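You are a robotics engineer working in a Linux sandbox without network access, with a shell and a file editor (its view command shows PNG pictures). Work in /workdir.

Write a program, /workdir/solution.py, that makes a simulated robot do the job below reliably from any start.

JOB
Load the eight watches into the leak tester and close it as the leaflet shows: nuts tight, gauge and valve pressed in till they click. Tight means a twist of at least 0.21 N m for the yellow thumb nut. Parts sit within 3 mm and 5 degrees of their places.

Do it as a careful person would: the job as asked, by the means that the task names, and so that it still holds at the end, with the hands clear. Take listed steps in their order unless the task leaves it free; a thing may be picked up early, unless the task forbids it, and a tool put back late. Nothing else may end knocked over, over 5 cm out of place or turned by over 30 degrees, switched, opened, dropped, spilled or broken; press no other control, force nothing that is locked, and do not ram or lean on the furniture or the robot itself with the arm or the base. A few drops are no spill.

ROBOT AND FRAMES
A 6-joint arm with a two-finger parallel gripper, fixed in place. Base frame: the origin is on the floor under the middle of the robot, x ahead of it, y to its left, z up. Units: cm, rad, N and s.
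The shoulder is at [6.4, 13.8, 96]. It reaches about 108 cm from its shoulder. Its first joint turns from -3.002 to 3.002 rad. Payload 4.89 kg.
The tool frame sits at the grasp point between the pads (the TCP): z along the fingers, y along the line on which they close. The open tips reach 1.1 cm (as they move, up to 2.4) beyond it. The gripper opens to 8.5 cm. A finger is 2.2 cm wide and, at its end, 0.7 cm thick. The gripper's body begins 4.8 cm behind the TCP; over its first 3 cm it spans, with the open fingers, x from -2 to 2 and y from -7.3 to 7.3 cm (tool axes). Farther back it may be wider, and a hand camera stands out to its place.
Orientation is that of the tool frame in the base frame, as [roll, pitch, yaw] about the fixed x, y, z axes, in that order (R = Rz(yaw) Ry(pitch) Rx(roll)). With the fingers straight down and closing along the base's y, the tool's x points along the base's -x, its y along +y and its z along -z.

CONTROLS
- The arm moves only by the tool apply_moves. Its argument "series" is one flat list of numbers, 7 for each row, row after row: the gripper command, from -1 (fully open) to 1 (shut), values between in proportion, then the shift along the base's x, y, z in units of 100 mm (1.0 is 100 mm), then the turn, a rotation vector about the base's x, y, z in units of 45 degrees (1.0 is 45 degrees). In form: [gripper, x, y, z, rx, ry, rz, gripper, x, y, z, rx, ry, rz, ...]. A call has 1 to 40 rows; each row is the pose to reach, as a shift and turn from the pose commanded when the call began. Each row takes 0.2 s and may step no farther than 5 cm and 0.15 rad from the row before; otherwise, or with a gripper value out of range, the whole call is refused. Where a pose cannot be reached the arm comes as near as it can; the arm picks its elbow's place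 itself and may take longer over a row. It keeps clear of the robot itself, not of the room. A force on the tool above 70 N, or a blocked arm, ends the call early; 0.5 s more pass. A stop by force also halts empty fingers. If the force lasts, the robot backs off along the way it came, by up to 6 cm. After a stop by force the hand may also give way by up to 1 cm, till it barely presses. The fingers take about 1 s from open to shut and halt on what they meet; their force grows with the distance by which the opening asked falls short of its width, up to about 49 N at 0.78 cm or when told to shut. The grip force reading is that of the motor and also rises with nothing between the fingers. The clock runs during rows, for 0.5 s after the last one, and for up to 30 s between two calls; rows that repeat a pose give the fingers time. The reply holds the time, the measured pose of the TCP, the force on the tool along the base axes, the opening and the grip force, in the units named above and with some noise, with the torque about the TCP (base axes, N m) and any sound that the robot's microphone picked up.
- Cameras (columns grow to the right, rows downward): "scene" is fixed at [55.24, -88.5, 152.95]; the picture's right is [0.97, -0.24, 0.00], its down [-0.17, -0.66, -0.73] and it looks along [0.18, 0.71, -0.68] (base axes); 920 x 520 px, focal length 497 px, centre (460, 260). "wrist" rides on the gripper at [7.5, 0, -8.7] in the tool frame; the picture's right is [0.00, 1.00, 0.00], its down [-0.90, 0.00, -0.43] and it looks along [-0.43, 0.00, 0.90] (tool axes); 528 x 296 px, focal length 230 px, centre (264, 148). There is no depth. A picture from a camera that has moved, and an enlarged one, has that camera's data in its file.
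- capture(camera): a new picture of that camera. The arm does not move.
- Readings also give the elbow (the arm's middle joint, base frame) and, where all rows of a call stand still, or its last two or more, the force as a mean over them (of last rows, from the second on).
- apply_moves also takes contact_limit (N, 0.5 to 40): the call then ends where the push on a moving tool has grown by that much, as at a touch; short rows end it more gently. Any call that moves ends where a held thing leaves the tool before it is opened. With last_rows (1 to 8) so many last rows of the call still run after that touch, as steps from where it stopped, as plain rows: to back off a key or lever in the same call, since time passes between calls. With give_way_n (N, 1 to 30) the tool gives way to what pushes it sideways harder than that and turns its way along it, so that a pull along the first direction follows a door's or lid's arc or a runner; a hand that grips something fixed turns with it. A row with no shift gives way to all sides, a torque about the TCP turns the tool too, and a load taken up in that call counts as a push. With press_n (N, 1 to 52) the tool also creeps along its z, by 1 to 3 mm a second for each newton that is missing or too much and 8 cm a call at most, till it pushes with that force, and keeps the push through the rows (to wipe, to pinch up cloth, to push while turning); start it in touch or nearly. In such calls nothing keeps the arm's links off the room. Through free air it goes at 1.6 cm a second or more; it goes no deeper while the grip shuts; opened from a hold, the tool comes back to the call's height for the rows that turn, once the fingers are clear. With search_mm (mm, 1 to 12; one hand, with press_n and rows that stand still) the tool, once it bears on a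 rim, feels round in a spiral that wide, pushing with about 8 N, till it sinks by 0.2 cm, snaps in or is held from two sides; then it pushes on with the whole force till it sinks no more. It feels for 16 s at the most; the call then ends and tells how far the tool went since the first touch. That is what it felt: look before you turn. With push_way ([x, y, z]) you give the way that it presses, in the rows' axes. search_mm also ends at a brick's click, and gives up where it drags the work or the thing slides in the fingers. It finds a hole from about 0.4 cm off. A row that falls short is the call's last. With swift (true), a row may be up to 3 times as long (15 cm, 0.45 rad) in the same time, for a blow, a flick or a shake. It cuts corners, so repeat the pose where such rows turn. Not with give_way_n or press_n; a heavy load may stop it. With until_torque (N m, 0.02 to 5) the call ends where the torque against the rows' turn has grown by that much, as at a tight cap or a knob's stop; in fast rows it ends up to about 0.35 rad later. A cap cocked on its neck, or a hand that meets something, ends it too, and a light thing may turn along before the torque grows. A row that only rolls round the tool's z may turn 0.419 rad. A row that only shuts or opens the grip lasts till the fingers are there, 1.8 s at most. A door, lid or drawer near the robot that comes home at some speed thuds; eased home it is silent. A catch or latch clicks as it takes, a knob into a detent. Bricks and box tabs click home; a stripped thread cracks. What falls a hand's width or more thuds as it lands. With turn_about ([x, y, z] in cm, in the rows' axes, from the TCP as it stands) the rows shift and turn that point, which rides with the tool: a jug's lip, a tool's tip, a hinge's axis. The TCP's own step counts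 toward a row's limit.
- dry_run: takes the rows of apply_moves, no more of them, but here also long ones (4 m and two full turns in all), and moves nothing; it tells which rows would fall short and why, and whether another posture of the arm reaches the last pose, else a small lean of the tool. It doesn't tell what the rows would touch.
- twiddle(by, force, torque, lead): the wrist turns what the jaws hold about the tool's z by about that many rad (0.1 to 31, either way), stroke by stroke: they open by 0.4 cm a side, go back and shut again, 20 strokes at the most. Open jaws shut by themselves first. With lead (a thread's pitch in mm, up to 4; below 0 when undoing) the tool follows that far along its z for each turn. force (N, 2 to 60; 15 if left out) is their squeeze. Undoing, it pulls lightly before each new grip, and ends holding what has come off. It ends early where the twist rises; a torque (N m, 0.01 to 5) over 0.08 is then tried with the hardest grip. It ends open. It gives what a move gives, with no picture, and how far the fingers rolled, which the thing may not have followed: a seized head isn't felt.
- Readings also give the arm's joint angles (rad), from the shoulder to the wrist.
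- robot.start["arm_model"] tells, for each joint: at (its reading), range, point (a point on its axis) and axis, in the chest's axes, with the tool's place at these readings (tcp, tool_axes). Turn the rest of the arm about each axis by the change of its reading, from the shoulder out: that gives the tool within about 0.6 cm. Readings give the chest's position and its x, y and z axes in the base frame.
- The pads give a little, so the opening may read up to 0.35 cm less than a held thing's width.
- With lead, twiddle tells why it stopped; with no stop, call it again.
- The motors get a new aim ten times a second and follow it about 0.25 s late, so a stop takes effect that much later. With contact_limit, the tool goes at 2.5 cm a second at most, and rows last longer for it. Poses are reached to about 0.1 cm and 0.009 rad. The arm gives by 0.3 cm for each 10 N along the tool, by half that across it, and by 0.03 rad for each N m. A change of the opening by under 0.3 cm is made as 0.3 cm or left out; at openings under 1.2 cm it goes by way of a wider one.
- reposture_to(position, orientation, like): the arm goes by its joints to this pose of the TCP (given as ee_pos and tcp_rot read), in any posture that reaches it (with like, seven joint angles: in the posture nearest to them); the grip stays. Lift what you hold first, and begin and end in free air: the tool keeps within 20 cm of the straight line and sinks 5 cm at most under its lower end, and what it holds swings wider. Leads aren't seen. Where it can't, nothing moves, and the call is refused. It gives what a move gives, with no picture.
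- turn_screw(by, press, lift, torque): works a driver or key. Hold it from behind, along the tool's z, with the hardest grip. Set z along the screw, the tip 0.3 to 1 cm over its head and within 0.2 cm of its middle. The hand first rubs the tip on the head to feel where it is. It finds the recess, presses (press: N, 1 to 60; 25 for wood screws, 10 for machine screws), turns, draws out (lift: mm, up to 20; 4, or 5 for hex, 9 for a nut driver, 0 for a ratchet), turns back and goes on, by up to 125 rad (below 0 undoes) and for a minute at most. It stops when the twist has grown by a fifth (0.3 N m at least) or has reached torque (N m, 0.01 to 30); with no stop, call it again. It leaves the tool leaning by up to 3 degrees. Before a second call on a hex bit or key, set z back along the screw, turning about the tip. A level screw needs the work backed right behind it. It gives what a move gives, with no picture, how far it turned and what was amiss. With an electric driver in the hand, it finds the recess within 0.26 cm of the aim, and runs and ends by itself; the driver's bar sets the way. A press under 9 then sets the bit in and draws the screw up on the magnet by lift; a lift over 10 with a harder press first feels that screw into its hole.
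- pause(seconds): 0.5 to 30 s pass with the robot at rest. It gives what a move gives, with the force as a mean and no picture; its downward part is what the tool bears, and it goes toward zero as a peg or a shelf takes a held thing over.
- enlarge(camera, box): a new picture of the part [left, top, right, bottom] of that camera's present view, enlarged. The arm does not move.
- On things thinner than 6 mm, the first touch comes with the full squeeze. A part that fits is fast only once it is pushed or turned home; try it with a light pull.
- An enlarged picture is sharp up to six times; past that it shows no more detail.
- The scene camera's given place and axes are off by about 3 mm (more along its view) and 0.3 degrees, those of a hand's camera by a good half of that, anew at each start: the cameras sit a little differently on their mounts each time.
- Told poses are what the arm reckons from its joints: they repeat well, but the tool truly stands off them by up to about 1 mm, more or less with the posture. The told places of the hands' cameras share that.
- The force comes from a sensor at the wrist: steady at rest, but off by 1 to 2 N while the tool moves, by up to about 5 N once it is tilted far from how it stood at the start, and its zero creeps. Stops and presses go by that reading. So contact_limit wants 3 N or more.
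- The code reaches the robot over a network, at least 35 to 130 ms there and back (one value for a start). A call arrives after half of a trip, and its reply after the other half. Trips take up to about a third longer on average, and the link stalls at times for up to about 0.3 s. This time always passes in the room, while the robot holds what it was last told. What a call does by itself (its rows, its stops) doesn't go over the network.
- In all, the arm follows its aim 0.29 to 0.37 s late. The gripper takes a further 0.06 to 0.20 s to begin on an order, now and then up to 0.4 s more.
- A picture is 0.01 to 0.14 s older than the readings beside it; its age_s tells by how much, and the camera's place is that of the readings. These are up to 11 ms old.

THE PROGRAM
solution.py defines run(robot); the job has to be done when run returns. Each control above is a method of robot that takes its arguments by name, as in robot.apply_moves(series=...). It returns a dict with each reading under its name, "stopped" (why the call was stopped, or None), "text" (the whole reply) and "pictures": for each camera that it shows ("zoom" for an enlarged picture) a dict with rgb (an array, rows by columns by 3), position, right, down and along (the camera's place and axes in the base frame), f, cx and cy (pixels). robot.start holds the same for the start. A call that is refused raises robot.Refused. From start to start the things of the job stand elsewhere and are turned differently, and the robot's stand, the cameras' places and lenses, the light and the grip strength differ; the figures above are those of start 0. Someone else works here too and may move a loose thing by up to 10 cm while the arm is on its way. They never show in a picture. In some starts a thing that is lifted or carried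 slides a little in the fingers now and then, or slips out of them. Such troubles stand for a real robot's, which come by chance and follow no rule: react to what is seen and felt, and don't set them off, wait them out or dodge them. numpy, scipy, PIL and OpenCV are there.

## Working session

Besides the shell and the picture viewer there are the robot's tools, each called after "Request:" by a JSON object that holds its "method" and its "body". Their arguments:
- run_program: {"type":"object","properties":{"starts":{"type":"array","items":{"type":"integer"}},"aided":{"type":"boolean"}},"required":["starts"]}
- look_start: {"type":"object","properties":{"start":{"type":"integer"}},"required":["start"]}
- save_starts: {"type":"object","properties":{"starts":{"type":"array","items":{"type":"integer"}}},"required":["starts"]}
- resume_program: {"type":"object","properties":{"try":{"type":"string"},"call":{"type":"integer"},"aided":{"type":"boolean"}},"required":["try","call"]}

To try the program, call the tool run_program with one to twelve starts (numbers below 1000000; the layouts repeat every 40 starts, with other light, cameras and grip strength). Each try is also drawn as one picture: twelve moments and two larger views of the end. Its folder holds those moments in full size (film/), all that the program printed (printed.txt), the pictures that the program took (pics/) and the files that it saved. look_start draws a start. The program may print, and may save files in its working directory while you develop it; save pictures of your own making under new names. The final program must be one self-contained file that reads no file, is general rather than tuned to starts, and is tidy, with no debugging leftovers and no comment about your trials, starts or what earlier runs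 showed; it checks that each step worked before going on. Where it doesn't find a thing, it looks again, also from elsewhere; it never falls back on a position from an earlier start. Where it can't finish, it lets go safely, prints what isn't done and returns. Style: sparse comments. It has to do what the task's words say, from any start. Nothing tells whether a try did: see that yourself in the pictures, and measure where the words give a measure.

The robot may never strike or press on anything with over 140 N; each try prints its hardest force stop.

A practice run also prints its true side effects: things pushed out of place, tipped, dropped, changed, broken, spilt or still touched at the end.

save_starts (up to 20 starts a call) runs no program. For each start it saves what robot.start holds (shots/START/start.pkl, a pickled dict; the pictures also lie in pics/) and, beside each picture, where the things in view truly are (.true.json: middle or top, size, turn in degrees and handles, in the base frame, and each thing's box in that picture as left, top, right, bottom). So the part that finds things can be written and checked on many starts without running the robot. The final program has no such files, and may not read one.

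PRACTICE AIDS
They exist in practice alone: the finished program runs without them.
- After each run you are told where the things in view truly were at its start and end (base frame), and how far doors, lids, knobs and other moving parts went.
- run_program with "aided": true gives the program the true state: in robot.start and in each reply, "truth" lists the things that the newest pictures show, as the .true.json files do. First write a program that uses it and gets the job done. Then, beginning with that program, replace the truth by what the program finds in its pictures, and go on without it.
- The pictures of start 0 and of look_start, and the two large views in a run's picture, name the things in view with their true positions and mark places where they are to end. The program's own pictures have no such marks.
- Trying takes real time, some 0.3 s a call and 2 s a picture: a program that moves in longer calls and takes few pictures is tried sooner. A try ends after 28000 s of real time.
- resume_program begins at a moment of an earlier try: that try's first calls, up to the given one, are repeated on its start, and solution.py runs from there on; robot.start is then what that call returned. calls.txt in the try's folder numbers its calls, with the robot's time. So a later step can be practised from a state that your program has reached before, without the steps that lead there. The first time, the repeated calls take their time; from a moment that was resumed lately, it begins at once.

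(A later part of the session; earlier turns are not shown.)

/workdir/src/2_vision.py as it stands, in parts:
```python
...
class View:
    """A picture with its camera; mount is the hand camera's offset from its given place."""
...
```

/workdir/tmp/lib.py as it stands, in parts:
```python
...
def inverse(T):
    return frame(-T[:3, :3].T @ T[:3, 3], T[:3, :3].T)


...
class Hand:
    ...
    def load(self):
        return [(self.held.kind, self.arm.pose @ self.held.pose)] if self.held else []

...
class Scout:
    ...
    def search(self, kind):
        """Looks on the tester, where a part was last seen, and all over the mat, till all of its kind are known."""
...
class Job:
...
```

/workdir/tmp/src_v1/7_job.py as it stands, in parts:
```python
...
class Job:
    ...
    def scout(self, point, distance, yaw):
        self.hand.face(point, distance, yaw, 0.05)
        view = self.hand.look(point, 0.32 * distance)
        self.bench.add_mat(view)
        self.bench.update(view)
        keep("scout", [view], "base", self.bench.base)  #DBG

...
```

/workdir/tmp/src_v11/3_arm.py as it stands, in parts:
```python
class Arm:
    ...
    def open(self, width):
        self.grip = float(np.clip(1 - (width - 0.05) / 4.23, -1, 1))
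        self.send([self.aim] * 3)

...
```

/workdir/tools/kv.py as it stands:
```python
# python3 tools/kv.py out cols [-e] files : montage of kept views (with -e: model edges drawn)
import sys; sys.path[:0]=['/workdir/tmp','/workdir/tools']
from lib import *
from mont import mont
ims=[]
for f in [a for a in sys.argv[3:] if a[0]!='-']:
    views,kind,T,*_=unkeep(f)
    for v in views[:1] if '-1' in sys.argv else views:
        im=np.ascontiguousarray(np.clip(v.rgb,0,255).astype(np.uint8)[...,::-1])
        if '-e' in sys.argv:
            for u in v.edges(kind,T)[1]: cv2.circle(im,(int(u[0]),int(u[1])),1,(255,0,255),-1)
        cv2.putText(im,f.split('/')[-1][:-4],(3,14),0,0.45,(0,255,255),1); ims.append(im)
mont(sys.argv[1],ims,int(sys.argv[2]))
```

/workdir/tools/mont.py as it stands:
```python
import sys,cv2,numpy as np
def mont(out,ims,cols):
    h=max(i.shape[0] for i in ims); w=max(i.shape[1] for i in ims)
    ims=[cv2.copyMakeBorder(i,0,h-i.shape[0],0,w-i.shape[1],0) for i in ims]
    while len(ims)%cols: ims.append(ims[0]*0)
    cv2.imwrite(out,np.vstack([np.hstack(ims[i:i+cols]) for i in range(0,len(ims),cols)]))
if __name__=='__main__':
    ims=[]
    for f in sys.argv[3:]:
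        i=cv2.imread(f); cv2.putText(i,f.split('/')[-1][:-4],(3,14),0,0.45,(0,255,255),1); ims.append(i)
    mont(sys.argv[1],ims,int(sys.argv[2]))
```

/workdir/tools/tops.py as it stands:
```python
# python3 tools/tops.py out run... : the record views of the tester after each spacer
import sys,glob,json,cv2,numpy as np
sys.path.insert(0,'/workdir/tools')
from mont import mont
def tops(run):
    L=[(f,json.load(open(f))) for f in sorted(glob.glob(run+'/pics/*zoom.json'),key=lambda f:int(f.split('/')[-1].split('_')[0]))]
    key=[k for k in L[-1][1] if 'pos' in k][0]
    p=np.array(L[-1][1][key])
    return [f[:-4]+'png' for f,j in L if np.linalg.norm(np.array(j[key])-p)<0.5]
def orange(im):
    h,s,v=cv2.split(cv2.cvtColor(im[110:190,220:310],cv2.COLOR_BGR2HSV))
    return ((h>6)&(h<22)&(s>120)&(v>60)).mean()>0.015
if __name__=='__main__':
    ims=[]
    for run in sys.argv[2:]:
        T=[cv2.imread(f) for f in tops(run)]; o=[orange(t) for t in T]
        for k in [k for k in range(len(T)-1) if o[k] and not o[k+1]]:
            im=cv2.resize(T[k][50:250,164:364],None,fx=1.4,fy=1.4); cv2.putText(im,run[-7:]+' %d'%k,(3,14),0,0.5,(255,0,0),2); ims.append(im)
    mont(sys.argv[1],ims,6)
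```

```bash
cd /workdir && grep -v "^  move" runs/044_start250/log.txt | sed -n 5,30p | cut -c1-90; ls runs/044_start250/k00*; python3 tools/kv.py tmp/a.png 3 $(ls runs/044_start250/k*_scout_* | head -6)
```

```text
  0.0006] [base[75.99 -8.54 73.99 y0.1 t0.0] s0.86 c1.00 n237, base[75.99 -8.54 73.99 y0.1
map [75.99 -8.54 73.99 y0.1 t0.0] 106.62364 
   barrel[88.29 11.24 73.99 y0.0 t0.0] s0.70 c1.00 n276 r1.00 
   block[57.44 -14.55 74.00 y0.1 t0.0] s1.00 c1.00 n84 r1.29 
   disc[62.68 40.08 73.99 y43.9 t0.1] s0.98 c1.00 n200 r1.29 
   disc[63.42 16.79 73.99 y89.3 t0.1] s0.96 c1.00 n200 r1.27 
   gauge[65.00 -31.57 73.99 y-0.0 t0.0] s0.52 c1.00 n124 r0.82 
   lid[81.20 -37.47 73.98 y22.5 t0.0] s0.95 c1.00 n209 r1.20 
   nut[83.01 -53.07 73.99 y25.7 t0.0] s0.99 c1.00 n102 r1.29 
   nut[69.72 -56.44 73.99 y32.7 t0.0] s0.98 c1.00 n102 r1.28 
   nut[66.21 -63.56 73.99 y-4.9 t0.0] s0.96 c1.00 n105 r1.26 
   ring[86.43 33.61 75.35 y-0.0 t0.5] s0.85 c1.00 n198 r1.14 
   spacer[55.32 -2.57 73.99 y0.0 t0.0] s0.99 c1.00 n85 r1.28 
   spacer[57.80 3.59 73.99 y0.0 t0.0] s0.98 c1.00 n88 r1.28 
   valve[63.39 -4.49 74.64 y-103.5 t83.7] s0.58 c1.00 n125 r0.85 
   watch[63.06 -44.89 73.98 y93.4 t0.0] s0.72 c1.00 n100 r0.97 
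   watch[64.57 -25.56 73.99 y98.0 t0.0] s0.65 c1.00 n100 r0.95 
   watch[81.49 -23.78 73.98 y114.3 t0.0] s0.61 c1.00 n100 r0.91 
   watch[54.32 -52.24 73.98 y132.0 t0.0] s0.71 c0.83 n100 r0.90 
   watch[57.25 -24.35 73.98 y52.5 t0.0] s0.62 c1.00 n100 r0.82 
   watch[62.33 -38.39 73.99 y10.3 t0.0] s0.62 c1.00 n100 r0.79

===== ring call 32 time 62.1 cpu 12

plan ring[86.43 33.61 75.35 y-0.0 t0.5] s0.85 c1.00 n198 final tool [84.53 40.64 77.85 y-1
close ring[86.49 33.65 75.36 y9.1 t0.0] s0.89 c1.00 n157 was [86.49 33.65 75.38 y-0.1 t0.2
runs/044_start250/k001_calib_base.pkl
runs/044_start250/k002_scout_base.pkl
runs/044_start250/k003_scout_base.pkl
runs/044_start250/k004_scout_base.pkl
runs/044_start250/k005_scout_base.pkl
runs/044_start250/k006_scout_base.pkl
runs/044_start250/k007_scout_base.pkl
runs/044_start250/k008_wide_ring.pkl
runs/044_start250/k009_close_ring.pkl
```

View /workdir/tmp/a.png

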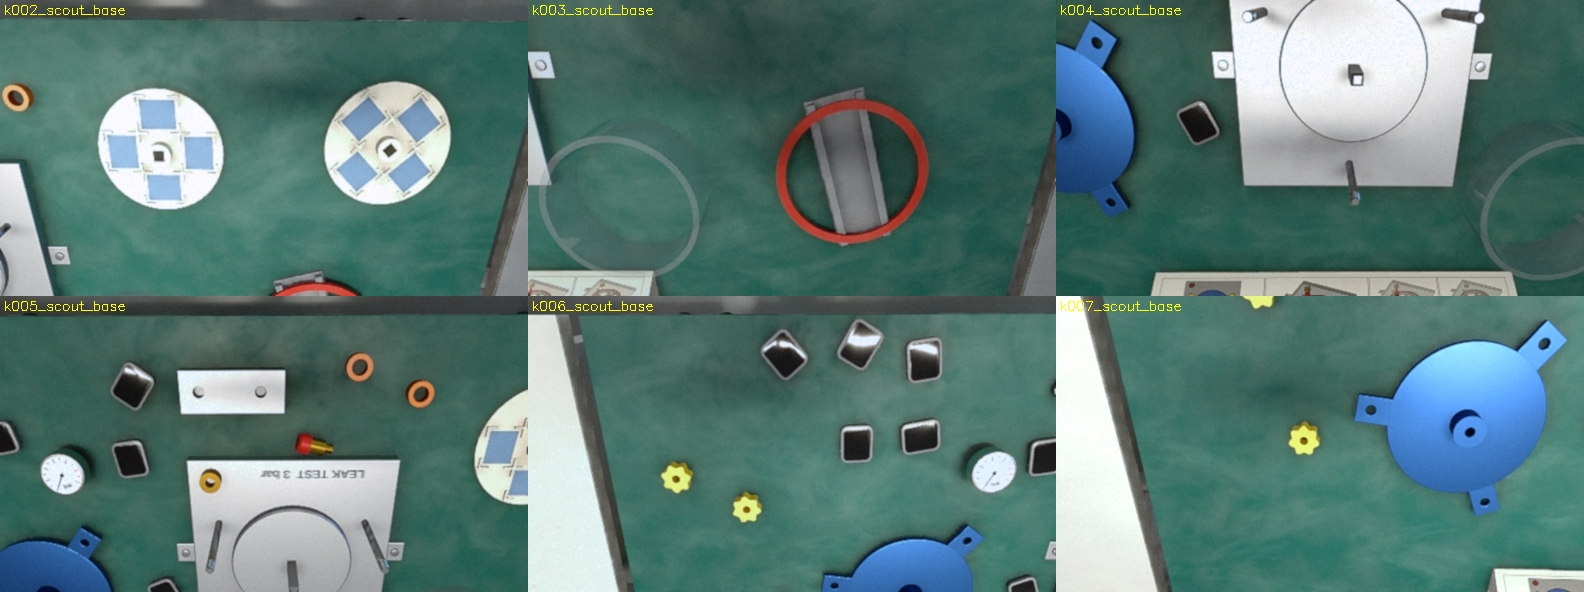

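```bash
cd /workdir && cat build.py && cat > tmp/mk23.py <<'EOF'
import json,cv2,pickle
p=json.load(open('runs/045_start23/pics/205_zoom.json')); p['rgb']=cv2.imread('runs/045_start23/pics/205_zoom.png')[...,::-1].copy()
pickle.dump(p,open('tmp/ref23.pkl','wb'))
EOF
python3 tmp/mk23.py; cat > tmp/cfg6.py <<'EOF'
_resumed = resumed


def resumed(robot):
    job = _resumed(robot)
    hand, bench = job.hand, job.bench
    view = View(pickle.load(open("/workdir/tmp/ref23.pkl", "rb")), hand.mount, hand.gain, None, 3.0, hand.level)
    view.tool = view.given @ inverse(hand.lens)
    job.scout.reference = view
    bench.loose = [f for f in bench.loose if f.kind != "disc"]
    bench.last_seen["disc"] = np.array([65.0, 3.7, 87.0])
    job.arm.grip = 1.0
    job.scout.search("disc")
    return job
EOF
cat src/3_arm.py | sed -n 1,138p; python3 build.py tmp/cfg6.py runs/046_start23/c171.pkl
```

```text
import sys,glob,re,os
final='final' in sys.argv
extra=[a for a in sys.argv[1:] if a.endswith('.py')]
parts=[open(f).read().strip('\n') for f in sorted(glob.glob('/workdir/src/[0-8]*.py'))]
if not final: parts.append(open('/workdir/src/9_debug.py').read().strip('\n'))
res=[a for a in sys.argv[1:] if a.endswith('.pkl')]
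if not final: parts.append('RESUME = %r' % (os.path.abspath(res[0]) if res else None))
if 'fast' in sys.argv: parts.append('FAST = True')
parts+=[open(f).read() for f in extra]
text='\n\n\n'.join(parts)+'\n'
if final: text=''.join(l for l in text.splitlines(True) if '#DBG' not in l)
open('/workdir/tmp/lib.py' if 'lib' in sys.argv else '/workdir/solution.py','w').write(text)
compile(text,'solution.py','exec')
class Arm:
    def __init__(self, robot):
        self.robot, self.state = robot, robot.start
        model = robot.start["arm_model"]
        point, side = np.array(model["point"]), np.array(model["axis"][1])

        def length(a, b):
            return np.linalg.norm(np.cross(point[b] - point[a], side))

        self.hip = point[0] + robot.start["chest position"]
        self.offset = (point[5] - point[0]) @ side
        self.span, self.wrist = length(1, 3) + length(3, 4), length(4, 6) * np.sqrt(0.5)
        self.tool = np.linalg.norm(np.array(model["tcp"]) - point[6]) + self.wrist
        self.roll_limit = model["range"][6][1] - 0.06
        self.aim, self.grip, self.heard = self.pose, -1.0, ""

    @property
    def pose(self):
        return frame(self.state["ee_pos"], Rotation.from_euler("xyz", self.state["tcp_rot"]).as_matrix())

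    @property
    def width(self):
        return self.state["grip_width"]

    def posture(self, p, z):
        """The wrist's centre from the hip, the arm's heading and the way of the link before the wrist."""
        centre = p - self.tool * z - self.hip
        swing = bearing(centre) - np.arcsin(min(1.0, self.offset / np.linalg.norm(centre[:2])))
        return centre, swing, unit(np.cross(z, heading(swing + PI / 2)))

    def underside(self, T):
        centre, swing, link = self.posture(T[:3, 3], T[:3, 2])
        joint, aside = centre - self.wrist * link, -self.offset * heading(swing + PI / 2)
        spine = np.array([centre, joint, joint + aside / 2] + [(joint + aside) * k for k in (1.0, 0.9, 0.8, 0.7)])
        ball = np.vstack([-UP * 5.5, heading(np.arange(6) * PI / 3) * 4.5 - UP * 3.5])
        return (self.hip + spine[:, None] + ball).reshape(-1, 3)

    def solve(self, p, z):
        """Spare reach, and the tool's x axis at zero roll, for a TCP and finger direction."""
        centre, swing, link = self.posture(p, z)
        joint = centre - self.wrist * link
        reach = np.hypot(joint @ heading(swing), joint[2])
        return min(self.span - reach, reach - 18.0), -link

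    def roll(self, T):
        zero = self.solve(T[:3, 3], T[:3, 2])[1]
        return np.arctan2(np.cross(zero, T[:3, 0]) @ T[:3, 2], zero @ T[:3, 0])

    def spare(self, T):
        return self.solve(T[:3, 3], T[:3, 2])[0]

    def reaches(self, T, margin=0.5):
        return self.spare(T) > margin and abs(self.roll(T)) < self.roll_limit

    def within(self, T, margin=0.8):
        for _ in range(12):
            lack = margin - self.spare(T)
            if lack > 0.01:
                T = shifted(T, -lack * heading(bearing(T[:3, 3] - self.hip)))
        return T

    def between(self, A, B, t):
        p = A[:3, 3] + t * (B[:3, 3] - A[:3, 3])
        turn, roll = rotvec(B[:3, :3] @ A[:3, :3].T), self.roll(B) - self.roll(A)
        if np.linalg.norm(turn) < 0.5 and abs(roll) < 2.0:
            return frame(p, turned(t * turn) @ A[:3, :3])
        z = unit(A[:3, 2] + t * (B[:3, 2] - A[:3, 2]))
        x = turned(z * (self.roll(A) + t * roll)) @ self.solve(p, z)[1]
        return frame(p, np.column_stack([x, np.cross(z, x), z]))

    def steps(self, A, B, pace):
        turn = max(np.linalg.norm(rotvec(B[:3, :3] @ A[:3, :3].T)), abs(self.roll(B) - self.roll(A)))
        n = int(np.ceil(max(np.linalg.norm(B[:3, 3] - A[:3, 3]) / pace, turn / 0.12, 1)))
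        while True:
            poses = [self.between(A, B, (k + 1) / n) for k in range(n)]
            if all(np.linalg.norm(rotvec(b[:3, :3] @ a[:3, :3].T)) < 0.135 for a, b in zip([A] + poses, poses)):
                return poses
            n += 1 + n // 6

    def send(self, poses, **options):
        start, rows = self.aim, []
        for T in poses:
            turn = rotvec(T[:3, :3] @ start[:3, :3].T)
            rows += [self.grip, *(T[:3, 3] - start[:3, 3]) / 10, *turn / (PI / 4)]
        self.state = self.robot.apply_moves(series=[float(v) for v in rows], **options)
        self.aim = poses[-1]
        self.heard += "".join(line for line in self.state["text"].splitlines() if line.startswith("heard"))
        log("  move", len(poses), options, np.round(self.aim[:3, 3], 2), self.state["ee_pos"], self.state["force"], self.width, self.state["stopped"] and self.state["stopped"][:70], extra(self.state))  #DBG
        return self.state["stopped"]

    def move(self, *goals, pace=4.0, rest=1, **options):
        """Goes through the goals; returns why the arm stopped early, or None."""
        poses = []
        for goal in goals:
            poses += self.steps(poses[-1] if poses else self.aim, goal, pace)
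        poses = [self.within(T, 0.1) for T in poses]
        poses += poses[-1:] * rest
        while poses:
            n, start = 1, self.aim
            while n < min(len(poses), 40) and np.linalg.norm(rotvec(poses[n][:3, :3] @ start[:3, :3].T)) < 2.0:
                n += 1
            stopped = self.send(poses[:n], **options)
            if stopped:
                self.aim = self.nearest([start] + poses[:n])
                return stopped
            poses = poses[n:]
        return None

    def nearest(self, poses):
        here, best = self.pose, []
        for A, B in zip(poses, poses[1:]):
            way = B[:3, 3] - A[:3, 3]
            t = np.clip((here[:3, 3] - A[:3, 3]) @ way / (way @ way + 1e-9), 0, 1)
            best.append(self.between(A, B, t))
        T = min(best, key=lambda T: np.linalg.norm(T - here))
        return T if np.linalg.norm(T - here) < 0.3 else here

    def resync(self):
        """In free air the tool stands where it is commanded."""
        here = self.pose
        off = np.linalg.norm(here[:3, 3] - self.aim[:3, 3])
        turn = np.linalg.norm(rotvec(here[:3, :3] @ self.aim[:3, :3].T))
        self.aim = self.between(self.aim, here, 1.0 if off > 0.14 or turn > 0.014 else 0.3)

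    def open(self, width):
        self.grip = float(np.clip(1 - (width - 0.05) / 4.23, -1, 1))
        self.send([self.aim] * 3)

    @property
    def latched(self):
        """Whether a catch was heard to take, and not to let go again."""
        return max(self.heard.rfind("snap"), self.heard.rfind("click")) > self.heard.rfind("pop")

    @property
    def empty(self):
        """Whether the fingers have come as far as they were told to."""
        asked = 4.23 * (1 - self.grip) + 0.05
        return self.width < 0.2 or (self.width < asked + 0.06 and self.state["grasp_force"] < 10)
```

Request:
{"method": "resume_program", "body": {"try": "045_start23", "call": 184}}

```text
start 23: the program ran to its end; ended at 1631 s after 414 calls; force stops 0; side effects: none; picture: runs/047_start23/film.png
truly, at the start (base frame, cm): red sealing ring middle [78.4, 43.2, 75.5], turned -17.0 degrees; clear pressure barrel middle [78.1, 23.0, 77.5], turned 176.0 degrees; blue pressure lid middle [72.2, -24.8, 75.7], turned -126.0 degrees; carousel disc middle [51.9, 46.4, 74.8], turned -4.0 degrees; orange spacer middle [52.0, 8.5, 74.6], turned 167.0 degrees; sealed grey watch middle [44.4, -14.1, 74.5], turned -155.0 degrees; sealed grey watch middle [51.5, -28.3, 74.5], turned 28.0 degrees; sealed grey watch middle [46.7, -50.9, 74.5], turned 103.0 degrees; sealed grey watch middle [52.9, -49.8, 74.5], turned 14.0 degrees; carousel disc middle [57.9, 23.1, 74.8], turned 91.0 degrees; orange spacer middle [45.7, 7.9, 74.6], turned -81.0 degrees; sealed grey watch middle [51.8, -13.9, 74.5], turned 52.0 degrees; sealed grey watch middle [47.6, -21.6, 74.5], turned -101.0 degrees; sealed grey watch middle [61.3, -54.4, 74.5], turned -122.0 degrees; sealed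 grey watch middle [54.4, -36.4, 74.5], turned -93.0 degrees; yellow thumb nut middle [45.1, -29.6, 74.9], turned 69.0 degrees
truly, at the end (base frame, cm): red sealing ring middle [66.0, 1.6, 75.8], turned -56.0 degrees; clear pressure barrel middle [66.0, 1.5, 79.6], turned 160.0 degrees; blue pressure lid middle [67.5, 1.5, 84.3], turned -90.0 degrees; carousel disc middle [66.1, 1.5, 77.6], turned 0.0 degrees; sealed grey watch middle [62.1, 1.5, 77.7], turned 180.0 degrees; carousel disc middle [66.0, 1.5, 80.4], turned 89.0 degrees; sealed grey watch middle [66.1, 5.3, 77.7], turned 90.0 degrees; yellow thumb nut middle [61.4, 9.5, 84.8], turned 86.0 degrees; yellow thumb nut middle [75.2, 1.5, 84.8], turned 103.0 degrees; yellow thumb nut middle [61.4, -6.5, 84.8], turned 78.0 degrees; pressure gauge middle [66.0, 1.5, 86.9], turned 174.0 degrees; red relief valve middle [56.2, -7.0, 77.9], turned 33.0 degrees; fitting holder middle [47.5, -4.5, 74.9], turned -90.0 degrees; leaflet middle [99.5, 2.4, 87.3], turned -87.0 degrees
A watch slipped out of the fingers.
```

```bash
cd /workdir && grep -v "^  move" runs/047_start23/log.txt | cut -c1-190 | head -60; python3 tools/tops.py tmp/a.png runs/047_start23
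```

```text
SEARCH disc 1
changes [[66.8, 3.2, 77.0], [55.4, -2.0, 77.0], [70.3, 1.4, 77.0], [66.6, -2.7, 77.0], [57.2, -0.5, 77.0], [60.3, -4.3, 77.0]]
INSPECT [65.   3.7 79.3] 3 disc[64.34 7.48 82.58 y7.5 t42.0] s0.93 c1.00 n565 TRUTH []

===== upper disc call 184 time 375.0 cpu 20

plan disc[64.34 7.48 82.58 y7.5 t42.0] s0.93 c1.00 n565 RELAY tool [65.68 5.77 84.99 y136.8 t138.0] cost 0.21 0.8 goal [54.00 40.00 73.99 y-2.1 t0.0]
forget spacer[45.68 7.91 73.99 y0.0 t0.0] s0.99 c1.00 n86
close disc[64.33 7.48 82.55 y7.5 t41.9] s0.90 c1.00 n222 was [64.34 7.48 82.58 y7.5 t42.0]
closed 2.41 38.0
gripped disc[64.25 7.46 82.58 y7.8 t42.1] s0.96 c1.00 n196 free [-0.00 0.00 0.00 y0.0 t0.0] in tool [0.06 -0.05 -0.00 y-0.3 t0.5]
in hand disc[54.00 40.03 87.27 y-2.2 t0.0] s0.96 c1.00 n196 same 0.96 of 0.96 change [-0.00 0.00 -0.00 y-0.0 t0.0] 
lowered [-0.04 -0.01 0.02 y-0.1 t0.0] [-0.8, 0.2, 0.4]
placed watch[66.06 5.32 77.17 y90.3 t0.5] s0.88 c0.90 n100 [-0.12 -0.08 -0.03 y0.6 t0.5]
placed watch[66.07 -2.51 77.11 y-89.6 t1.8] s0.99 c0.95 n100 [0.15 0.12 -0.08 y0.7 t1.8]
placed watch[62.11 1.54 77.21 y179.6 t1.3] s0.95 c0.89 n100 [-0.05 0.01 0.01 y-0.1 t1.4]
placed watch[69.99 1.50 77.21 y0.4 t1.0] s0.95 c1.00 n100 [0.12 -0.02 0.01 y0.6 t1.0]

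plan disc[54.00 40.00 73.99 y-2.1 t0.0] s0.00 c0.00 n0 final tool [54.00 40.00 77.24 y177.9 t180.0] cost 0.43 0.8 goal [65.97 1.49 79.59 y-0.1 t0.0]
close disc[53.99 39.98 74.02 y-2.3 t0.0] s0.96 c1.00 n251 was [54.01 39.98 74.00 y-2.3 t0.0]
closed 2.41 38.2
gripped disc[53.96 39.90 74.04 y-2.1 t0.1] s0.94 c1.00 n197 free [-0.00 -0.00 0.00 y-0.0 t0.0] in tool [0.04 -0.04 0.00 y-0.3 t0.3]
in hand disc[65.97 1.43 83.08 y-0.2 t0.4] s0.90 c1.00 n201 same 0.90 of 0.94 change [0.01 -0.00 -0.01 y-0.1 t0.1] 
lowered [-0.04 0.00 0.04 y-0.1 t0.2] [0.2, -0.2, 0.6]
placed disc[65.98 1.51 79.61 y-0.3 t0.1] s0.94 c1.00 n248 [0.01 0.02 0.02 y-0.1 t0.1]

===== upper watches call 236 time 473.1 cpu 25
disc now False disc[65.96 1.52 79.61 y-0.2 t0.0] s0.99 c1.00 n193 same 0.99 [-0.02 0.01 0.01 y-0.0 t0.0]

plan watch[46.66 -50.90 73.97 y104.4 t0.0] s0.87 c1.00 n100 final tool [46.66 -50.90 76.44 y104.4 t180.0] cost 0.42 0.8 goal [62.08 1.53 80.00 y179.8 t0.1]
forget watch[46.66 -50.90 73.97 y104.4 t0.0] s0.87 c1.00 n100
not as planned watch[46.66 -50.90 73.97 y104.4 t0.0] s0.87 c1.00 n100 False
disc now True disc[65.96 1.50 79.61 y-0.3 t0.1] s0.98 c1.00 n192 same 0.98 [-0.02 -0.01 0.01 y-0.0 t0.0]

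plan watch[47.59 -21.66 73.97 y79.1 t0.0] s0.72 c1.00 n100 final tool [47.59 -21.66 76.44 y79.1 t180.0] cost 0.75 0.8 goal [62.08 1.53 80.00 y179.8 t0.1]
close watch[47.59 -21.69 74.00 y78.8 t0.1] s0.98 c0.96 n100 was [47.59 -21.66 73.97 y79.1 t0.0]
closed 3.88 18.6
gripped watch[47.58 -21.61 74.02 y78.8 t0.3] s0.99 c1.00 n86 free [0.00 -0.00 0.00 y-0.0 t0.1] in tool [0.06 -0.02 0.03 y-0.0 t0.3]
crown 0.6 side 1
in hand watch[69.87 1.53 82.21 y-0.3 t0.3] s0.97 c1.00 n87 same 0.94 of 0.99 change [-0.02 0.00 0.01 y0.0 t0.3] 
lowered [0.03 0.01 -0.02 y-0.0 t0.1] [0.5, 1.0, 0.7]
placed watch[69.87 1.49 80.03 y-0.9 t2.1] s0.98 c1.00 n100 [-0.00 -0.01 0.03 y-0.7 t2.1]
disc now False disc[65.91 1.50 79.61 y-0.7 t0.1] s0.98 c1.00 n170 same 0.76 [-0.07 -0.01 0.01 y-0.5 t0.0]

plan watch[44.40 -14.07 73.98 y24.2 t0.0] s0.73 c0.89 n100 final tool [44.40 -14.07 76.45 y24.2 t180.0] cost 0.49 0.8 goal [62.08 1.53 80.00 y179.8 t0.1]
not as planned watch[44.40 -14.07 73.98 y24.2 t0.0] s0.73 c0.89 n100 False
disc now True disc[65.94 1.46 79.61 y-0.7 t0.0] s0.97 c1.00 n168 same 0.91 [-0.03 -0.05 0.01 y-0.5 t0.0]

plan watch[44.14 -14.17 73.98 y23.5 t0.0] s0.74 c1.00 n100 final tool [44.13 -14.17 76.45 y23.5 t180.0] cost 0.49 0.8 goal [62.08 1.53 80.00 y179.8 t0.1]
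close watch[44.34 -14.11 74.00 y24.7 t0.1] s0.89 c0.94 n100 was [44.14 -14.19 73.97 y23.9 t0.0]
closed 3.88 17.3
gripped watch[44.41 -14.10 74.00 y24.5 t0.2] s0.98 c0.94 n87 free [-0.01 -0.00 -0.00 y0.1 t0.3] in tool [0.07 -0.02 -0.02 y0.2 t0.3]
crown 1.3 side 1
in hand watch[66.03 -2.40 82.21 y-90.2 t0.3] s0.91 c0.99 n87 same 0.92 of 0.98 change [-0.01 -0.00 0.01 y-0.1 t0.3] 
lowered [0.04 0.04 0.03 y0.1 t0.2] [0.1, -1.2, 0.3]
placed watch[65.93 -2.45 79.95 y-90.8 t1.1] s0.87 c0.89 n100 [0.06 -0.04 -0.06 y-0.6 t1.2]
disc now False disc[65.92 1.53 79.62 y-0.9 t0.0] s0.97 c1.00 n147 same 0.81 [-0.06 0.02 0.01 y-0.6 t0.1]

plan watch[54.30 -36.48 73.97 y86.8 t0.1] s0.75 c1.00 n100 RELAY tool [54.30 -36.49 76.45 y176.8 t179.9] cost 0.59 0.8 goal [58.00 -44.00 73.99 y86.8 t0.0]
close watch[54.41 -36.42 73.99 y86.8 t0.1] s0.85 c1.00 n100 was [54.38 -36.43 73.96 y86.4 t0.1]
```

```bash
cd /workdir; cp -r src tmp/src_v12; cat tmp/drop.py; cat tmp/cfg3.py tmp/cfg4.py tmp/cfg2.py; df -h /workdir | tail -1
```

```text
import random
RNG = random.Random()
_go = Hand.go
DROPS = Counter()


def test_go(self, *goals, **options):
    """Practice only: lets go on purpose on the way to the tester, to exercise the recovery."""
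    if self.held and len(goals) > 6 and self.bench.on_tester(goals[-1][:3, 3], 3.0):
        kind = self.held.kind
        key = kind, len(self.bench.fitted)
        if not DROPS:
            RNG.seed(SEED + int(abs(self.bench.base[:2, 3]).sum()))
            DROPS[None] = 1
        DROPS[key] += 1
        if DROPS[key] == 1 and RNG.random() < CHANCE.get(kind, 0):
            over = [k for k, T in enumerate(goals) if self.bench.on_tester((T @ self.held.pose)[:3, 3], 0.0)]
            k = RNG.choice(over) if over and RNG.random() < OVER else RNG.randrange(1, len(goals))
            _go(self, *goals[:k + 1], **options)
            if kind in SMALL and RNG.random() < TUMBLE:
                T = self.arm.aim
                S = about(T[:3, 3], T[:3, 1] * RNG.choice((-1, 1)) * RNG.uniform(0.3, 0.7)) @ T
                self.arm.move(self.arm.within(self.raised(S) if not self.bench.on_tester(T[:3, 3], 10) else self.raised(shifted(S, UP * 2))))
            self.arm.grip = max(-1.0, 1 - (self.held.width + 1.6) / 4.23)
            self.arm.move(*goals[k + 1:k + 3] if self.arm.aim is goals[k] else [self.arm.aim], rest=4, pace=2.5)
            log("TESTDROP", kind)
            raise Slipped
    return _go(self, *goals, **options)


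Hand.go = test_go
_choose = Job.choose


def test_choose(self, kind, goals):
    for p in [p for p in self.bench.loose if p.inspected and tilt_of(p.pose) > 0.5 and p.kind == kind == "watch" and not self.bench.on_tester(p.middle, 1.0)]:
        plan = self.planner.direct(p, goals) or self.planner.indirect(p, goals)
        log("TESTRIGHT", p, plan is not None)
        if plan:
            return plan
    return _choose(self, kind, goals)


Job.choose = test_choose
SEED, OVER, TUMBLE = 5, 0.6, 0.7
CHANCE = dict(ring=0.4, disc=0.4, barrel=0.3, lid=0.4, valve=0.5, gauge=0.5, nut=0.2, spacer=0.3, watch=0.08)
SEED, OVER, TUMBLE = 77, 0.9, 0.0
CHANCE = {"watch": 0.4, "spacer": 0.4, "disc": 0.3}
_steps = Job.steps
Job.steps = lambda self: _steps(self)[:7]
SEED, OVER, TUMBLE = 2, 0.6, 0.7
CHANCE = dict(disc=0.5, barrel=0.9, lid=0.9, valve=0.9, gauge=0.9, nut=0.35, spacer=0.35, watch=0.08)
/dev/vda        252G   17G   65G  21% /
```

```bash
cd /workdir && cat > tmp/cfg7.py <<'EOF'
SEED, OVER, TUMBLE = 11, 1.0, 0.0
CHANCE = dict(ring=0.5, disc=0.8, barrel=0.3, lid=0.8)
_steps = Job.steps
Job.steps = lambda self: _steps(self)[:9]
EOF
python3 build.py tmp/drop.py tmp/cfg7.py
```

```text
(no output)
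```

Request:
{"method": "run_program", "body": {"starts": [60,61,62,64,65,66,67,68]}}

```text
start 60: the program ran to its end; ended at 1159 s after 590 calls; force stops 0; side effects: none; picture: runs/048_start60/film.png
truly, at the start (base frame, cm): red sealing ring middle [94.6, 17.8, 75.5], turned 21.0 degrees; clear pressure barrel middle [90.9, -4.4, 77.5], turned 133.0 degrees; blue pressure lid middle [89.7, -46.8, 75.7], turned -72.0 degrees; carousel disc middle [69.0, 19.0, 74.8], turned 159.0 degrees; orange spacer middle [65.6, -14.2, 74.6], turned -4.0 degrees; sealed grey watch middle [65.8, -19.6, 74.5], turned -85.0 degrees; sealed grey watch middle [59.3, -44.9, 74.5], turned -116.0 degrees; sealed grey watch middle [79.3, -74.0, 74.5], turned -18.0 degrees; sealed grey watch middle [66.9, -66.8, 74.5], turned 157.0 degrees; carousel disc middle [68.5, -0.2, 74.8], turned -25.0 degrees; orange spacer middle [59.4, -20.4, 74.6], turned 100.0 degrees; sealed grey watch middle [68.5, -38.9, 74.5], turned -122.0 degrees; sealed grey watch middle [73.1, -45.2, 74.5], turned -179.0 degrees; sealed grey watch middle [67.6, -30.0, 74.5], turned 1.0 degrees; sealed grey watch middle [65.2, -56.3, 74.5], turned -103.0 degrees; yellow thumb nut middle [60.6, -67.8, 74.9], turned 73.0 degrees
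truly, at the end (base frame, cm): red sealing ring middle [81.0, -23.4, 75.8], turned -23.0 degrees; clear pressure barrel middle [80.9, -23.4, 79.6], turned 119.0 degrees; blue pressure lid middle [82.6, -23.5, 84.3], turned -90.0 degrees; carousel disc middle [81.0, -23.6, 80.4], turned -90.0 degrees; sealed grey watch middle [77.1, -23.5, 77.7], turned 180.0 degrees; sealed grey watch middle [81.1, -19.7, 77.7], turned 89.0 degrees; carousel disc middle [81.1, -23.6, 77.6], turned 0.0 degrees; sealed grey watch middle [77.2, -23.6, 80.5], turned 180.0 degrees; sealed grey watch middle [81.1, -19.7, 80.5], turned 90.0 degrees; yellow thumb nut middle [60.6, -67.8, 74.9], turned 73.0 degrees; yellow thumb nut middle [73.6, -55.5, 74.9], turned 165.0 degrees; yellow thumb nut middle [65.5, -47.8, 74.9], turned -43.0 degrees; pressure gauge middle [67.9, -6.1, 75.5], turned 141.0 degrees; red relief valve middle [68.8, -35.3, 74.9], turned 76.0 degrees; fitting holder middle [62.5, -29.5, 74.9], turned -90.0 degrees; leaflet middle [115.0, -20.0, 87.3], turned -87.0 degrees
A disc slipped out of the fingers.
A disc slipped out of the fingers.
A lid slipped out of the fingers.

start 61: the program ran to its end; ended at 925 s after 464 calls; force stops 0; side effects: none; picture: runs/048_start61/film.png
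truly, at the start (base frame, cm): red sealing ring middle [78.6, 34.4, 75.5], turned 34.0 degrees; clear pressure barrel middle [75.9, 11.6, 77.5], turned -168.0 degrees; blue pressure lid middle [77.6, -30.6, 75.7], turned 66.0 degrees; carousel disc middle [57.2, 42.0, 74.8], turned -121.0 degrees; orange spacer middle [49.9, -1.3, 74.6], turned -67.0 degrees; sealed grey watch middle [50.9, -23.4, 74.5], turned -173.0 degrees; sealed grey watch middle [57.8, -37.6, 74.5], turned 16.0 degrees; sealed grey watch middle [77.6, -57.5, 74.5], turned -136.0 degrees; sealed grey watch middle [50.5, -47.3, 74.5], turned -117.0 degrees; carousel disc middle [58.4, 24.1, 74.8], turned 92.0 degrees; orange spacer middle [61.7, 5.6, 74.6], turned -105.0 degrees; sealed grey watch middle [50.9, -31.8, 74.5], turned -50.0 degrees; sealed grey watch middle [59.7, -29.6, 74.5], turned -93.0 degrees; sealed grey watch middle [56.3, -52.2, 74.5], turned 180.0 degrees; sealed grey watch middle [60.3, -44.3, 74.5], turned -94.0 degrees; yellow thumb nut middle [52.0, -60.2, 74.9], turned -90.0 degrees
truly, at the end (base frame, cm): red sealing ring middle [71.0, -8.5, 75.8], turned 5.0 degrees; clear pressure barrel middle [71.0, -8.5, 79.6], turned 175.0 degrees; blue pressure lid middle [70.2, -7.1, 84.3], turned 30.0 degrees; carousel disc middle [71.1, -8.5, 80.4], turned 179.0 degrees; sealed grey watch middle [71.0, -12.4, 80.5], turned -91.0 degrees; carousel disc middle [71.1, -8.6, 77.6], turned 90.0 degrees; sealed grey watch middle [71.0, -12.5, 77.7], turned -90.0 degrees; sealed grey watch middle [67.1, -8.6, 77.7], turned 180.0 degrees; yellow thumb nut middle [52.0, -60.2, 74.9], turned -90.0 degrees; yellow thumb nut middle [62.5, -57.5, 74.9], turned -102.0 degrees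; yellow thumb nut middle [71.4, -57.3, 74.9], turned 163.0 degrees; pressure gauge middle [56.3, -11.5, 75.5], turned 138.0 degrees; red relief valve middle [60.2, -22.7, 74.9], turned -104.0 degrees; fitting holder middle [51.6, -14.2, 74.9], turned -97.0 degrees; leaflet middle [102.7, -5.4, 87.3], turned -90.0 degrees
A ring slipped out of the fingers.
A disc slipped out of the fingers.
A disc slipped out of the fingers.
A lid slipped out of the fingers.
A lid slipped out of the fingers.

start 62: the program ran to its end; ended at 917 s after 476 calls; force stops 0; side effects: none; picture: runs/048_start62/film.png
truly, at the start (base frame, cm): red sealing ring middle [93.9, 29.0, 75.5], turned 16.0 degrees; clear pressure barrel middle [94.0, 4.8, 77.5], turned -2.0 degrees; blue pressure lid middle [90.0, -47.8, 75.7], turned -89.0 degrees; carousel disc middle [73.3, 35.3, 74.8], turned 166.0 degrees; orange spacer middle [60.3, 0.5, 74.6], turned -100.0 degrees; sealed grey watch middle [64.2, -33.7, 74.5], turned 123.0 degrees; sealed grey watch middle [64.3, -57.8, 74.5], turned -101.0 degrees; sealed grey watch middle [62.9, -45.0, 74.5], turned 21.0 degrees; sealed grey watch middle [74.5, -56.5, 74.5], turned -155.0 degrees; carousel disc middle [73.7, 8.1, 74.8], turned 128.0 degrees; orange spacer middle [61.5, 17.7, 74.6], turned 68.0 degrees; sealed grey watch middle [58.5, -55.6, 74.5], turned -164.0 degrees; sealed grey watch middle [95.4, -27.3, 74.5], turned -72.0 degrees; sealed grey watch middle [69.7, -40.0, 74.5], turned -99.0 degrees; sealed grey watch middle [69.5, -45.2, 74.5], turned -89.0 degrees; yellow thumb nut middle [75.9, -44.0, 74.9], turned 23.0 degrees
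truly, at the end (base frame, cm): red sealing ring middle [81.0, -13.3, 75.8], turned -17.0 degrees; clear pressure barrel middle [81.0, -13.5, 79.6], turned -6.0 degrees; blue pressure lid middle [82.6, -13.6, 84.3], turned -90.0 degrees; carousel disc middle [81.0, -13.5, 80.4], turned -180.0 degrees; carousel disc middle [81.0, -13.5, 77.6], turned 0.0 degrees; yellow thumb nut middle [75.9, -44.0, 74.9], turned 23.0 degrees; yellow thumb nut middle [79.3, -31.7, 74.9], turned 5.0 degrees; yellow thumb nut middle [73.6, -68.4, 74.9], turned -134.0 degrees; pressure gauge middle [70.8, -27.8, 76.2], turned -2.0 degrees; red relief valve middle [58.7, -38.9, 74.9], turned -67.0 degrees; fitting holder middle [62.5, -19.5, 74.9], turned -90.0 degrees; leaflet middle [114.0, -9.3, 87.3], turned -91.0 degrees
A disc slipped out of the fingers.
A disc slipped out of the fingers.
A watch slipped out of the fingers.

start 64: the program ran to its end; ended at 776 s after 421 calls; force stops 0; side effects: none; picture: runs/048_start64/film.png
truly, at the start (base frame, cm): red sealing ring middle [88.8, -23.2, 75.5], turned -35.0 degrees; clear pressure barrel middle [75.1, -43.4, 77.5], turned 30.0 degrees; blue pressure lid middle [41.4, -77.2, 75.7], turned -177.0 degrees; carousel disc middle [72.5, -12.4, 74.8], turned -161.0 degrees; orange spacer middle [48.2, -40.2, 74.6], turned 57.0 degrees; sealed grey watch middle [25.8, -56.0, 74.5], turned -42.0 degrees; sealed grey watch middle [15.5, -65.2, 74.5], turned -116.0 degrees; sealed grey watch middle [20.3, -59.1, 74.5], turned -153.0 degrees; sealed grey watch middle [5.9, -80.3, 74.5], turned -50.0 degrees; carousel disc middle [60.9, -26.7, 74.8], turned -26.0 degrees; orange spacer middle [50.3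, -35.9, 74.6], turned 139.0 degrees; sealed grey watch middle [29.8, -51.2, 74.5], turned -127.0 degrees; sealed grey watch middle [30.3, -60.8, 74.5], turned -137.0 degrees; sealed grey watch middle [26.1, -64.7, 74.5], turned -150.0 degrees; sealed grey watch middle [17.6, -72.3, 74.5], turned -157.0 degrees; yellow thumb nut middle [14.2, -85.6, 74.9], turned 116.0 degrees
truly, at the end (base frame, cm): red sealing ring middle [54.9, -52.6, 75.8], turned -80.0 degrees; clear pressure barrel middle [54.8, -52.7, 79.6], turned 15.0 degrees; blue pressure lid middle [55.9, -53.8, 84.3], turned -135.0 degrees; carousel disc middle [54.8, -52.6, 77.6], turned 135.0 degrees; carousel disc middle [54.8, -52.7, 80.4], turned -43.0 degrees; sealed grey watch middle [57.6, -49.9, 77.7], turned 45.0 degrees; yellow thumb nut middle [14.2, -85.6, 74.9], turned 116.0 degrees; yellow thumb nut middle [21.9, -87.1, 74.9], turned 176.0 degrees; yellow thumb nut middle [13.3, -75.9, 74.9], turned -46.0 degrees; pressure gauge middle [33.5, -54.2, 75.5], turned -58.0 degrees; red relief valve middle [45.7, -29.3, 74.9], turned -123.0 degrees; fitting holder middle [37.5, -43.8, 74.9], turned -135.0 degrees; leaflet middle [78.6, -77.7, 87.3], turned -135.0 degrees
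A disc slipped out of the fingers.

start 65: the program ran to its end; ended at 1396 s after 646 calls; force stops 0; side effects: none; picture: runs/048_start65/film.png
truly, at the start (base frame, cm): red sealing ring middle [96.4, 28.8, 75.5], turned 25.0 degrees; clear pressure barrel middle [87.0, 5.1, 77.6], turned -27.0 degrees; blue pressure lid middle [85.5, -44.3, 75.7], turned 21.0 degrees; carousel disc middle [69.3, 29.8, 74.8], turned -73.0 degrees; orange spacer middle [60.9, -1.6, 74.6], turned -134.0 degrees; sealed grey watch middle [66.2, -37.0, 74.5], turned -16.0 degrees; sealed grey watch middle [77.3, -28.0, 74.5], turned 41.0 degrees; sealed grey watch middle [61.7, -47.1, 74.5], turned -102.0 degrees; sealed grey watch middle [60.7, -53.6, 74.5], turned 175.0 degrees; carousel disc middle [67.5, 9.9, 74.8], turned -77.0 degrees; orange spacer middle [63.4, -10.8, 74.6], turned 134.0 degrees; sealed grey watch middle [60.6, -30.8, 74.5], turned -160.0 degrees; sealed grey watch middle [60.5, -65.4, 74.5], turned -70.0 degrees; sealed grey watch middle [86.4, -62.8, 74.5], turned -165.0 degrees; sealed grey watch middle [68.0, -47.4, 74.5], turned -90.0 degrees; yellow thumb nut middle [69.4, -64.5, 74.9], turned -84.0 degrees
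truly, at the end (base frame, cm): red sealing ring middle [80.9, -13.5, 75.8], turned -25.0 degrees; clear pressure barrel middle [81.0, -13.4, 79.6], turned -33.0 degrees; blue pressure lid middle [80.2, -12.1, 84.3], turned 30.0 degrees; carousel disc middle [81.0, -13.5, 77.6], turned -90.0 degrees; sealed grey watch middle [77.1, -13.4, 77.7], turned 180.0 degrees; sealed grey watch middle [77.1, -13.5, 80.5], turned 179.0 degrees; carousel disc middle [81.0, -13.6, 80.4], turned 179.0 degrees; sealed grey watch middle [81.0, -9.5, 77.7], turned 90.0 degrees; sealed grey watch middle [81.1, -9.6, 80.5], turned 90.0 degrees; yellow thumb nut middle [69.4, -64.5, 74.9], turned -84.0 degrees; yellow thumb nut middle [79.2, -61.0, 74.9], turned -14.0 degrees; yellow thumb nut middle [67.1, -55.4, 74.9], turned -117.0 degrees; pressure gauge middle [57.7, -42.6, 75.8], turned -147.0 degrees; red relief valve middle [66.9, -31.2, 74.9], turned 161.0 degrees; fitting holder middle [62.5, -19.5, 74.9], turned -90.0 degrees; leaflet middle [112.1, -6.3, 87.3], turned -86.0 degrees
A disc slipped out of the fingers.
A watch slipped out of the fingers.
A watch slipped out of the fingers.
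A disc slipped out of the fingers.
A watch slipped out of the fingers.

start 66: the program ran to its end; ended at 883 s after 464 calls; force stops 0; side effects: none; picture: runs/048_start66/film.png
truly, at the start (base frame, cm): red sealing ring middle [77.2, 36.5, 75.5], turned 1.0 degrees; clear pressure barrel middle [77.1, 15.2, 77.5], turned 91.0 degrees; blue pressure lid middle [75.0, -27.3, 75.7], turned 67.0 degrees; carousel disc middle [57.2, 38.6, 74.8], turned 158.0 degrees; orange spacer middle [64.3, 25.0, 74.6], turned 150.0 degrees; sealed grey watch middle [53.7, -23.6, 74.5], turned 3.0 degrees; sealed grey watch middle [55.7, -30.4, 74.5], turned -93.0 degrees; sealed grey watch middle [57.1, -38.1, 74.5], turned -123.0 degrees; sealed grey watch middle [66.0, -59.9, 74.5], turned -98.0 degrees; carousel disc middle [59.6, 13.6, 74.8], turned -104.0 degrees; orange spacer middle [49.1, 1.5, 74.6], turned 179.0 degrees; sealed grey watch middle [59.3, -51.5, 74.5], turned -115.0 degrees; sealed grey watch middle [75.6, -45.9, 74.5], turned 167.0 degrees; sealed grey watch middle [67.2, -47.7, 74.5], turned 79.0 degrees; sealed grey watch middle [52.8, -44.3, 74.5], turned -95.0 degrees; yellow thumb nut middle [51.0, -62.1, 74.9], turned 131.0 degrees
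truly, at the end (base frame, cm): red sealing ring middle [71.1, -8.6, 75.8], turned -27.0 degrees; clear pressure barrel middle [71.0, -8.5, 79.6], turned 81.0 degrees; blue pressure lid middle [70.3, -7.1, 84.3], turned 30.0 degrees; carousel disc middle [71.1, -8.6, 80.4], turned 90.0 degrees; carousel disc middle [71.0, -8.5, 77.6], turned -90.0 degrees; yellow thumb nut middle [51.0, -62.1, 74.9], turned 131.0 degrees; yellow thumb nut middle [82.6, -52.4, 74.9], turned 46.0 degrees; yellow thumb nut middle [58.5, -59.6, 74.9], turned 166.0 degrees; pressure gauge middle [47.1, -25.0, 75.8], turned -7.0 degrees; red relief valve middle [59.2, -28.4, 74.9], turned -65.0 degrees; fitting holder middle [52.5, -14.5, 74.9], turned -90.0 degrees; leaflet middle [102.9, 4.1, 87.3], turned -80.0 degrees
A ring slipped out of the fingers.
A disc slipped out of the fingers.
A disc slipped out of the fingers.
A lid slipped out of the fingers.

start 67: the program ran to its end; ended at 2254 s after 919 calls; force stops 0; side effects: none; picture: runs/048_start67/film.png
truly, at the start (base frame, cm): red sealing ring middle [97.6, 37.6, 75.5], turned 10.0 degrees; clear pressure barrel middle [97.8, 15.4, 77.5], turned -151.0 degrees; blue pressure lid middle [94.0, -23.2, 75.7], turned 89.0 degrees; carousel disc middle [72.3, 42.2, 74.8], turned 33.0 degrees; orange spacer middle [72.5, 7.2, 74.6], turned -172.0 degrees; sealed grey watch middle [71.2, -1.0, 74.5], turned 111.0 degrees; sealed grey watch middle [73.8, -33.0, 74.5], turned -74.0 degrees; sealed grey watch middle [68.7, -20.8, 74.5], turned 164.0 degrees; sealed grey watch middle [88.7, -37.7, 74.5], turned 86.0 degrees; carousel disc middle [70.0, 19.3, 74.8], turned -6.0 degrees; orange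 spacer middle [81.9, 15.9, 74.6], turned -109.0 degrees; sealed grey watch middle [67.0, -29.5, 74.5], turned -22.0 degrees; sealed grey watch middle [78.5, -26.6, 74.5], turned -87.0 degrees; sealed grey watch middle [84.8, -45.1, 74.5], turned 107.0 degrees; sealed grey watch middle [71.4, -43.3, 74.5], turned -102.0 degrees; yellow thumb nut middle [65.8, -48.9, 74.9], turned -148.0 degrees
truly, at the end (base frame, cm): red sealing ring middle [86.1, -3.7, 75.8], turned 19.0 degrees; clear pressure barrel middle [86.1, -3.6, 79.6], turned -144.0 degrees; blue pressure lid middle [94.0, -23.2, 75.7], turned 89.0 degrees; carousel disc middle [86.0, -3.6, 77.6], turned 0.0 degrees; orange spacer middle [86.0, -3.5, 81.8], turned 179.0 degrees; sealed grey watch middle [86.1, -7.8, 80.7], turned -84.0 degrees; sealed grey watch middle [82.1, -3.5, 80.5], turned -180.0 degrees; sealed grey watch middle [85.9, 0.4, 80.5], turned 91.0 degrees; carousel disc middle [86.0, -3.5, 80.4], turned 1.0 degrees; sealed grey watch middle [89.9, -3.4, 80.5], turned 2.0 degrees; sealed grey watch middle [85.9, 0.4, 77.7], turned 90.0 degrees; sealed grey watch middle [82.1, -3.6, 77.7], turned -180.0 degrees; yellow thumb nut middle [65.8, -48.9, 74.9], turned -148.0 degrees; yellow thumb nut middle [92.8, -46.9, 74.9], turned -9.0 degrees; yellow thumb nut middle [71.4, -54.5, 74.9], turned 79.0 degrees; pressure gauge middle [67.3, 5.2, 75.8], turned -180.0 degrees
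A ring slipped out of the fingers.
A disc slipped out of the fingers.
A disc slipped out of the fingers.
A barrel slipped out of the fingers.
Stopped: a barrel was lost from sight. Not done: barrel, lid.

start 68: the program ran to its end; ended at 970 s after 471 calls; force stops 0; side effects: none; picture: runs/048_start68/film.png
truly, at the start (base frame, cm): red sealing ring middle [77.7, 44.9, 75.5], turned -1.0 degrees; clear pressure barrel middle [71.4, 22.7, 77.5], turned 29.0 degrees; blue pressure lid middle [73.8, -22.1, 75.7], turned 31.0 degrees; carousel disc middle [54.5, 49.2, 74.8], turned 156.0 degrees; orange spacer middle [47.5, 13.5, 74.6], turned -2.0 degrees; sealed grey watch middle [54.2, -25.8, 74.5], turned -82.0 degrees; sealed grey watch middle [53.7, -44.7, 74.5], turned 54.0 degrees; sealed grey watch middle [47.3, -47.3, 74.5], turned -165.0 degrees; sealed grey watch middle [45.2, -36.0, 74.5], turned -77.0 degrees; carousel disc middle [51.4, 27.3, 74.8], turned -6.0 degrees; orange spacer middle [46.6, 7.6, 74.6], turned 26.0 degrees; sealed grey watch middle [48.4, -13.6, 74.5], turned -95.0 degrees; sealed grey watch middle [80.6, -38.8, 74.5], turned 7.0 degrees; sealed grey watch middle [46.9, -29.2, 74.5], turned -126.0 degrees; sealed grey watch middle [52.0, -37.9, 74.5], turned -91.0 degrees; yellow thumb nut middle [63.9, -43.9, 74.9], turned -44.0 degrees
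truly, at the end (base frame, cm): red sealing ring middle [66.0, 1.6, 75.8], turned -39.0 degrees; clear pressure barrel middle [66.0, 1.5, 79.6], turned 10.0 degrees; blue pressure lid middle [65.2, 2.9, 84.3], turned 30.0 degrees; carousel disc middle [66.0, 1.5, 80.4], turned 92.0 degrees; carousel disc middle [66.0, 1.5, 77.6], turned 0.0 degrees; yellow thumb nut middle [63.9, -43.9, 74.9], turned -44.0 degrees; yellow thumb nut middle [45.0, -42.0, 74.9], turned -100.0 degrees; yellow thumb nut middle [47.6, -22.2, 74.9], turned 89.0 degrees; pressure gauge middle [52.1, -13.2, 75.5], turned -116.0 degrees; red relief valve middle [56.2, -21.2, 74.9], turned -24.0 degrees; fitting holder middle [47.5, -4.5, 74.9], turned -90.0 degrees; leaflet middle [98.5, 4.8, 87.3], turned -91.0 degrees
A disc slipped out of the fingers.
A disc slipped out of the fingers.
A disc slipped out of the fingers.
```

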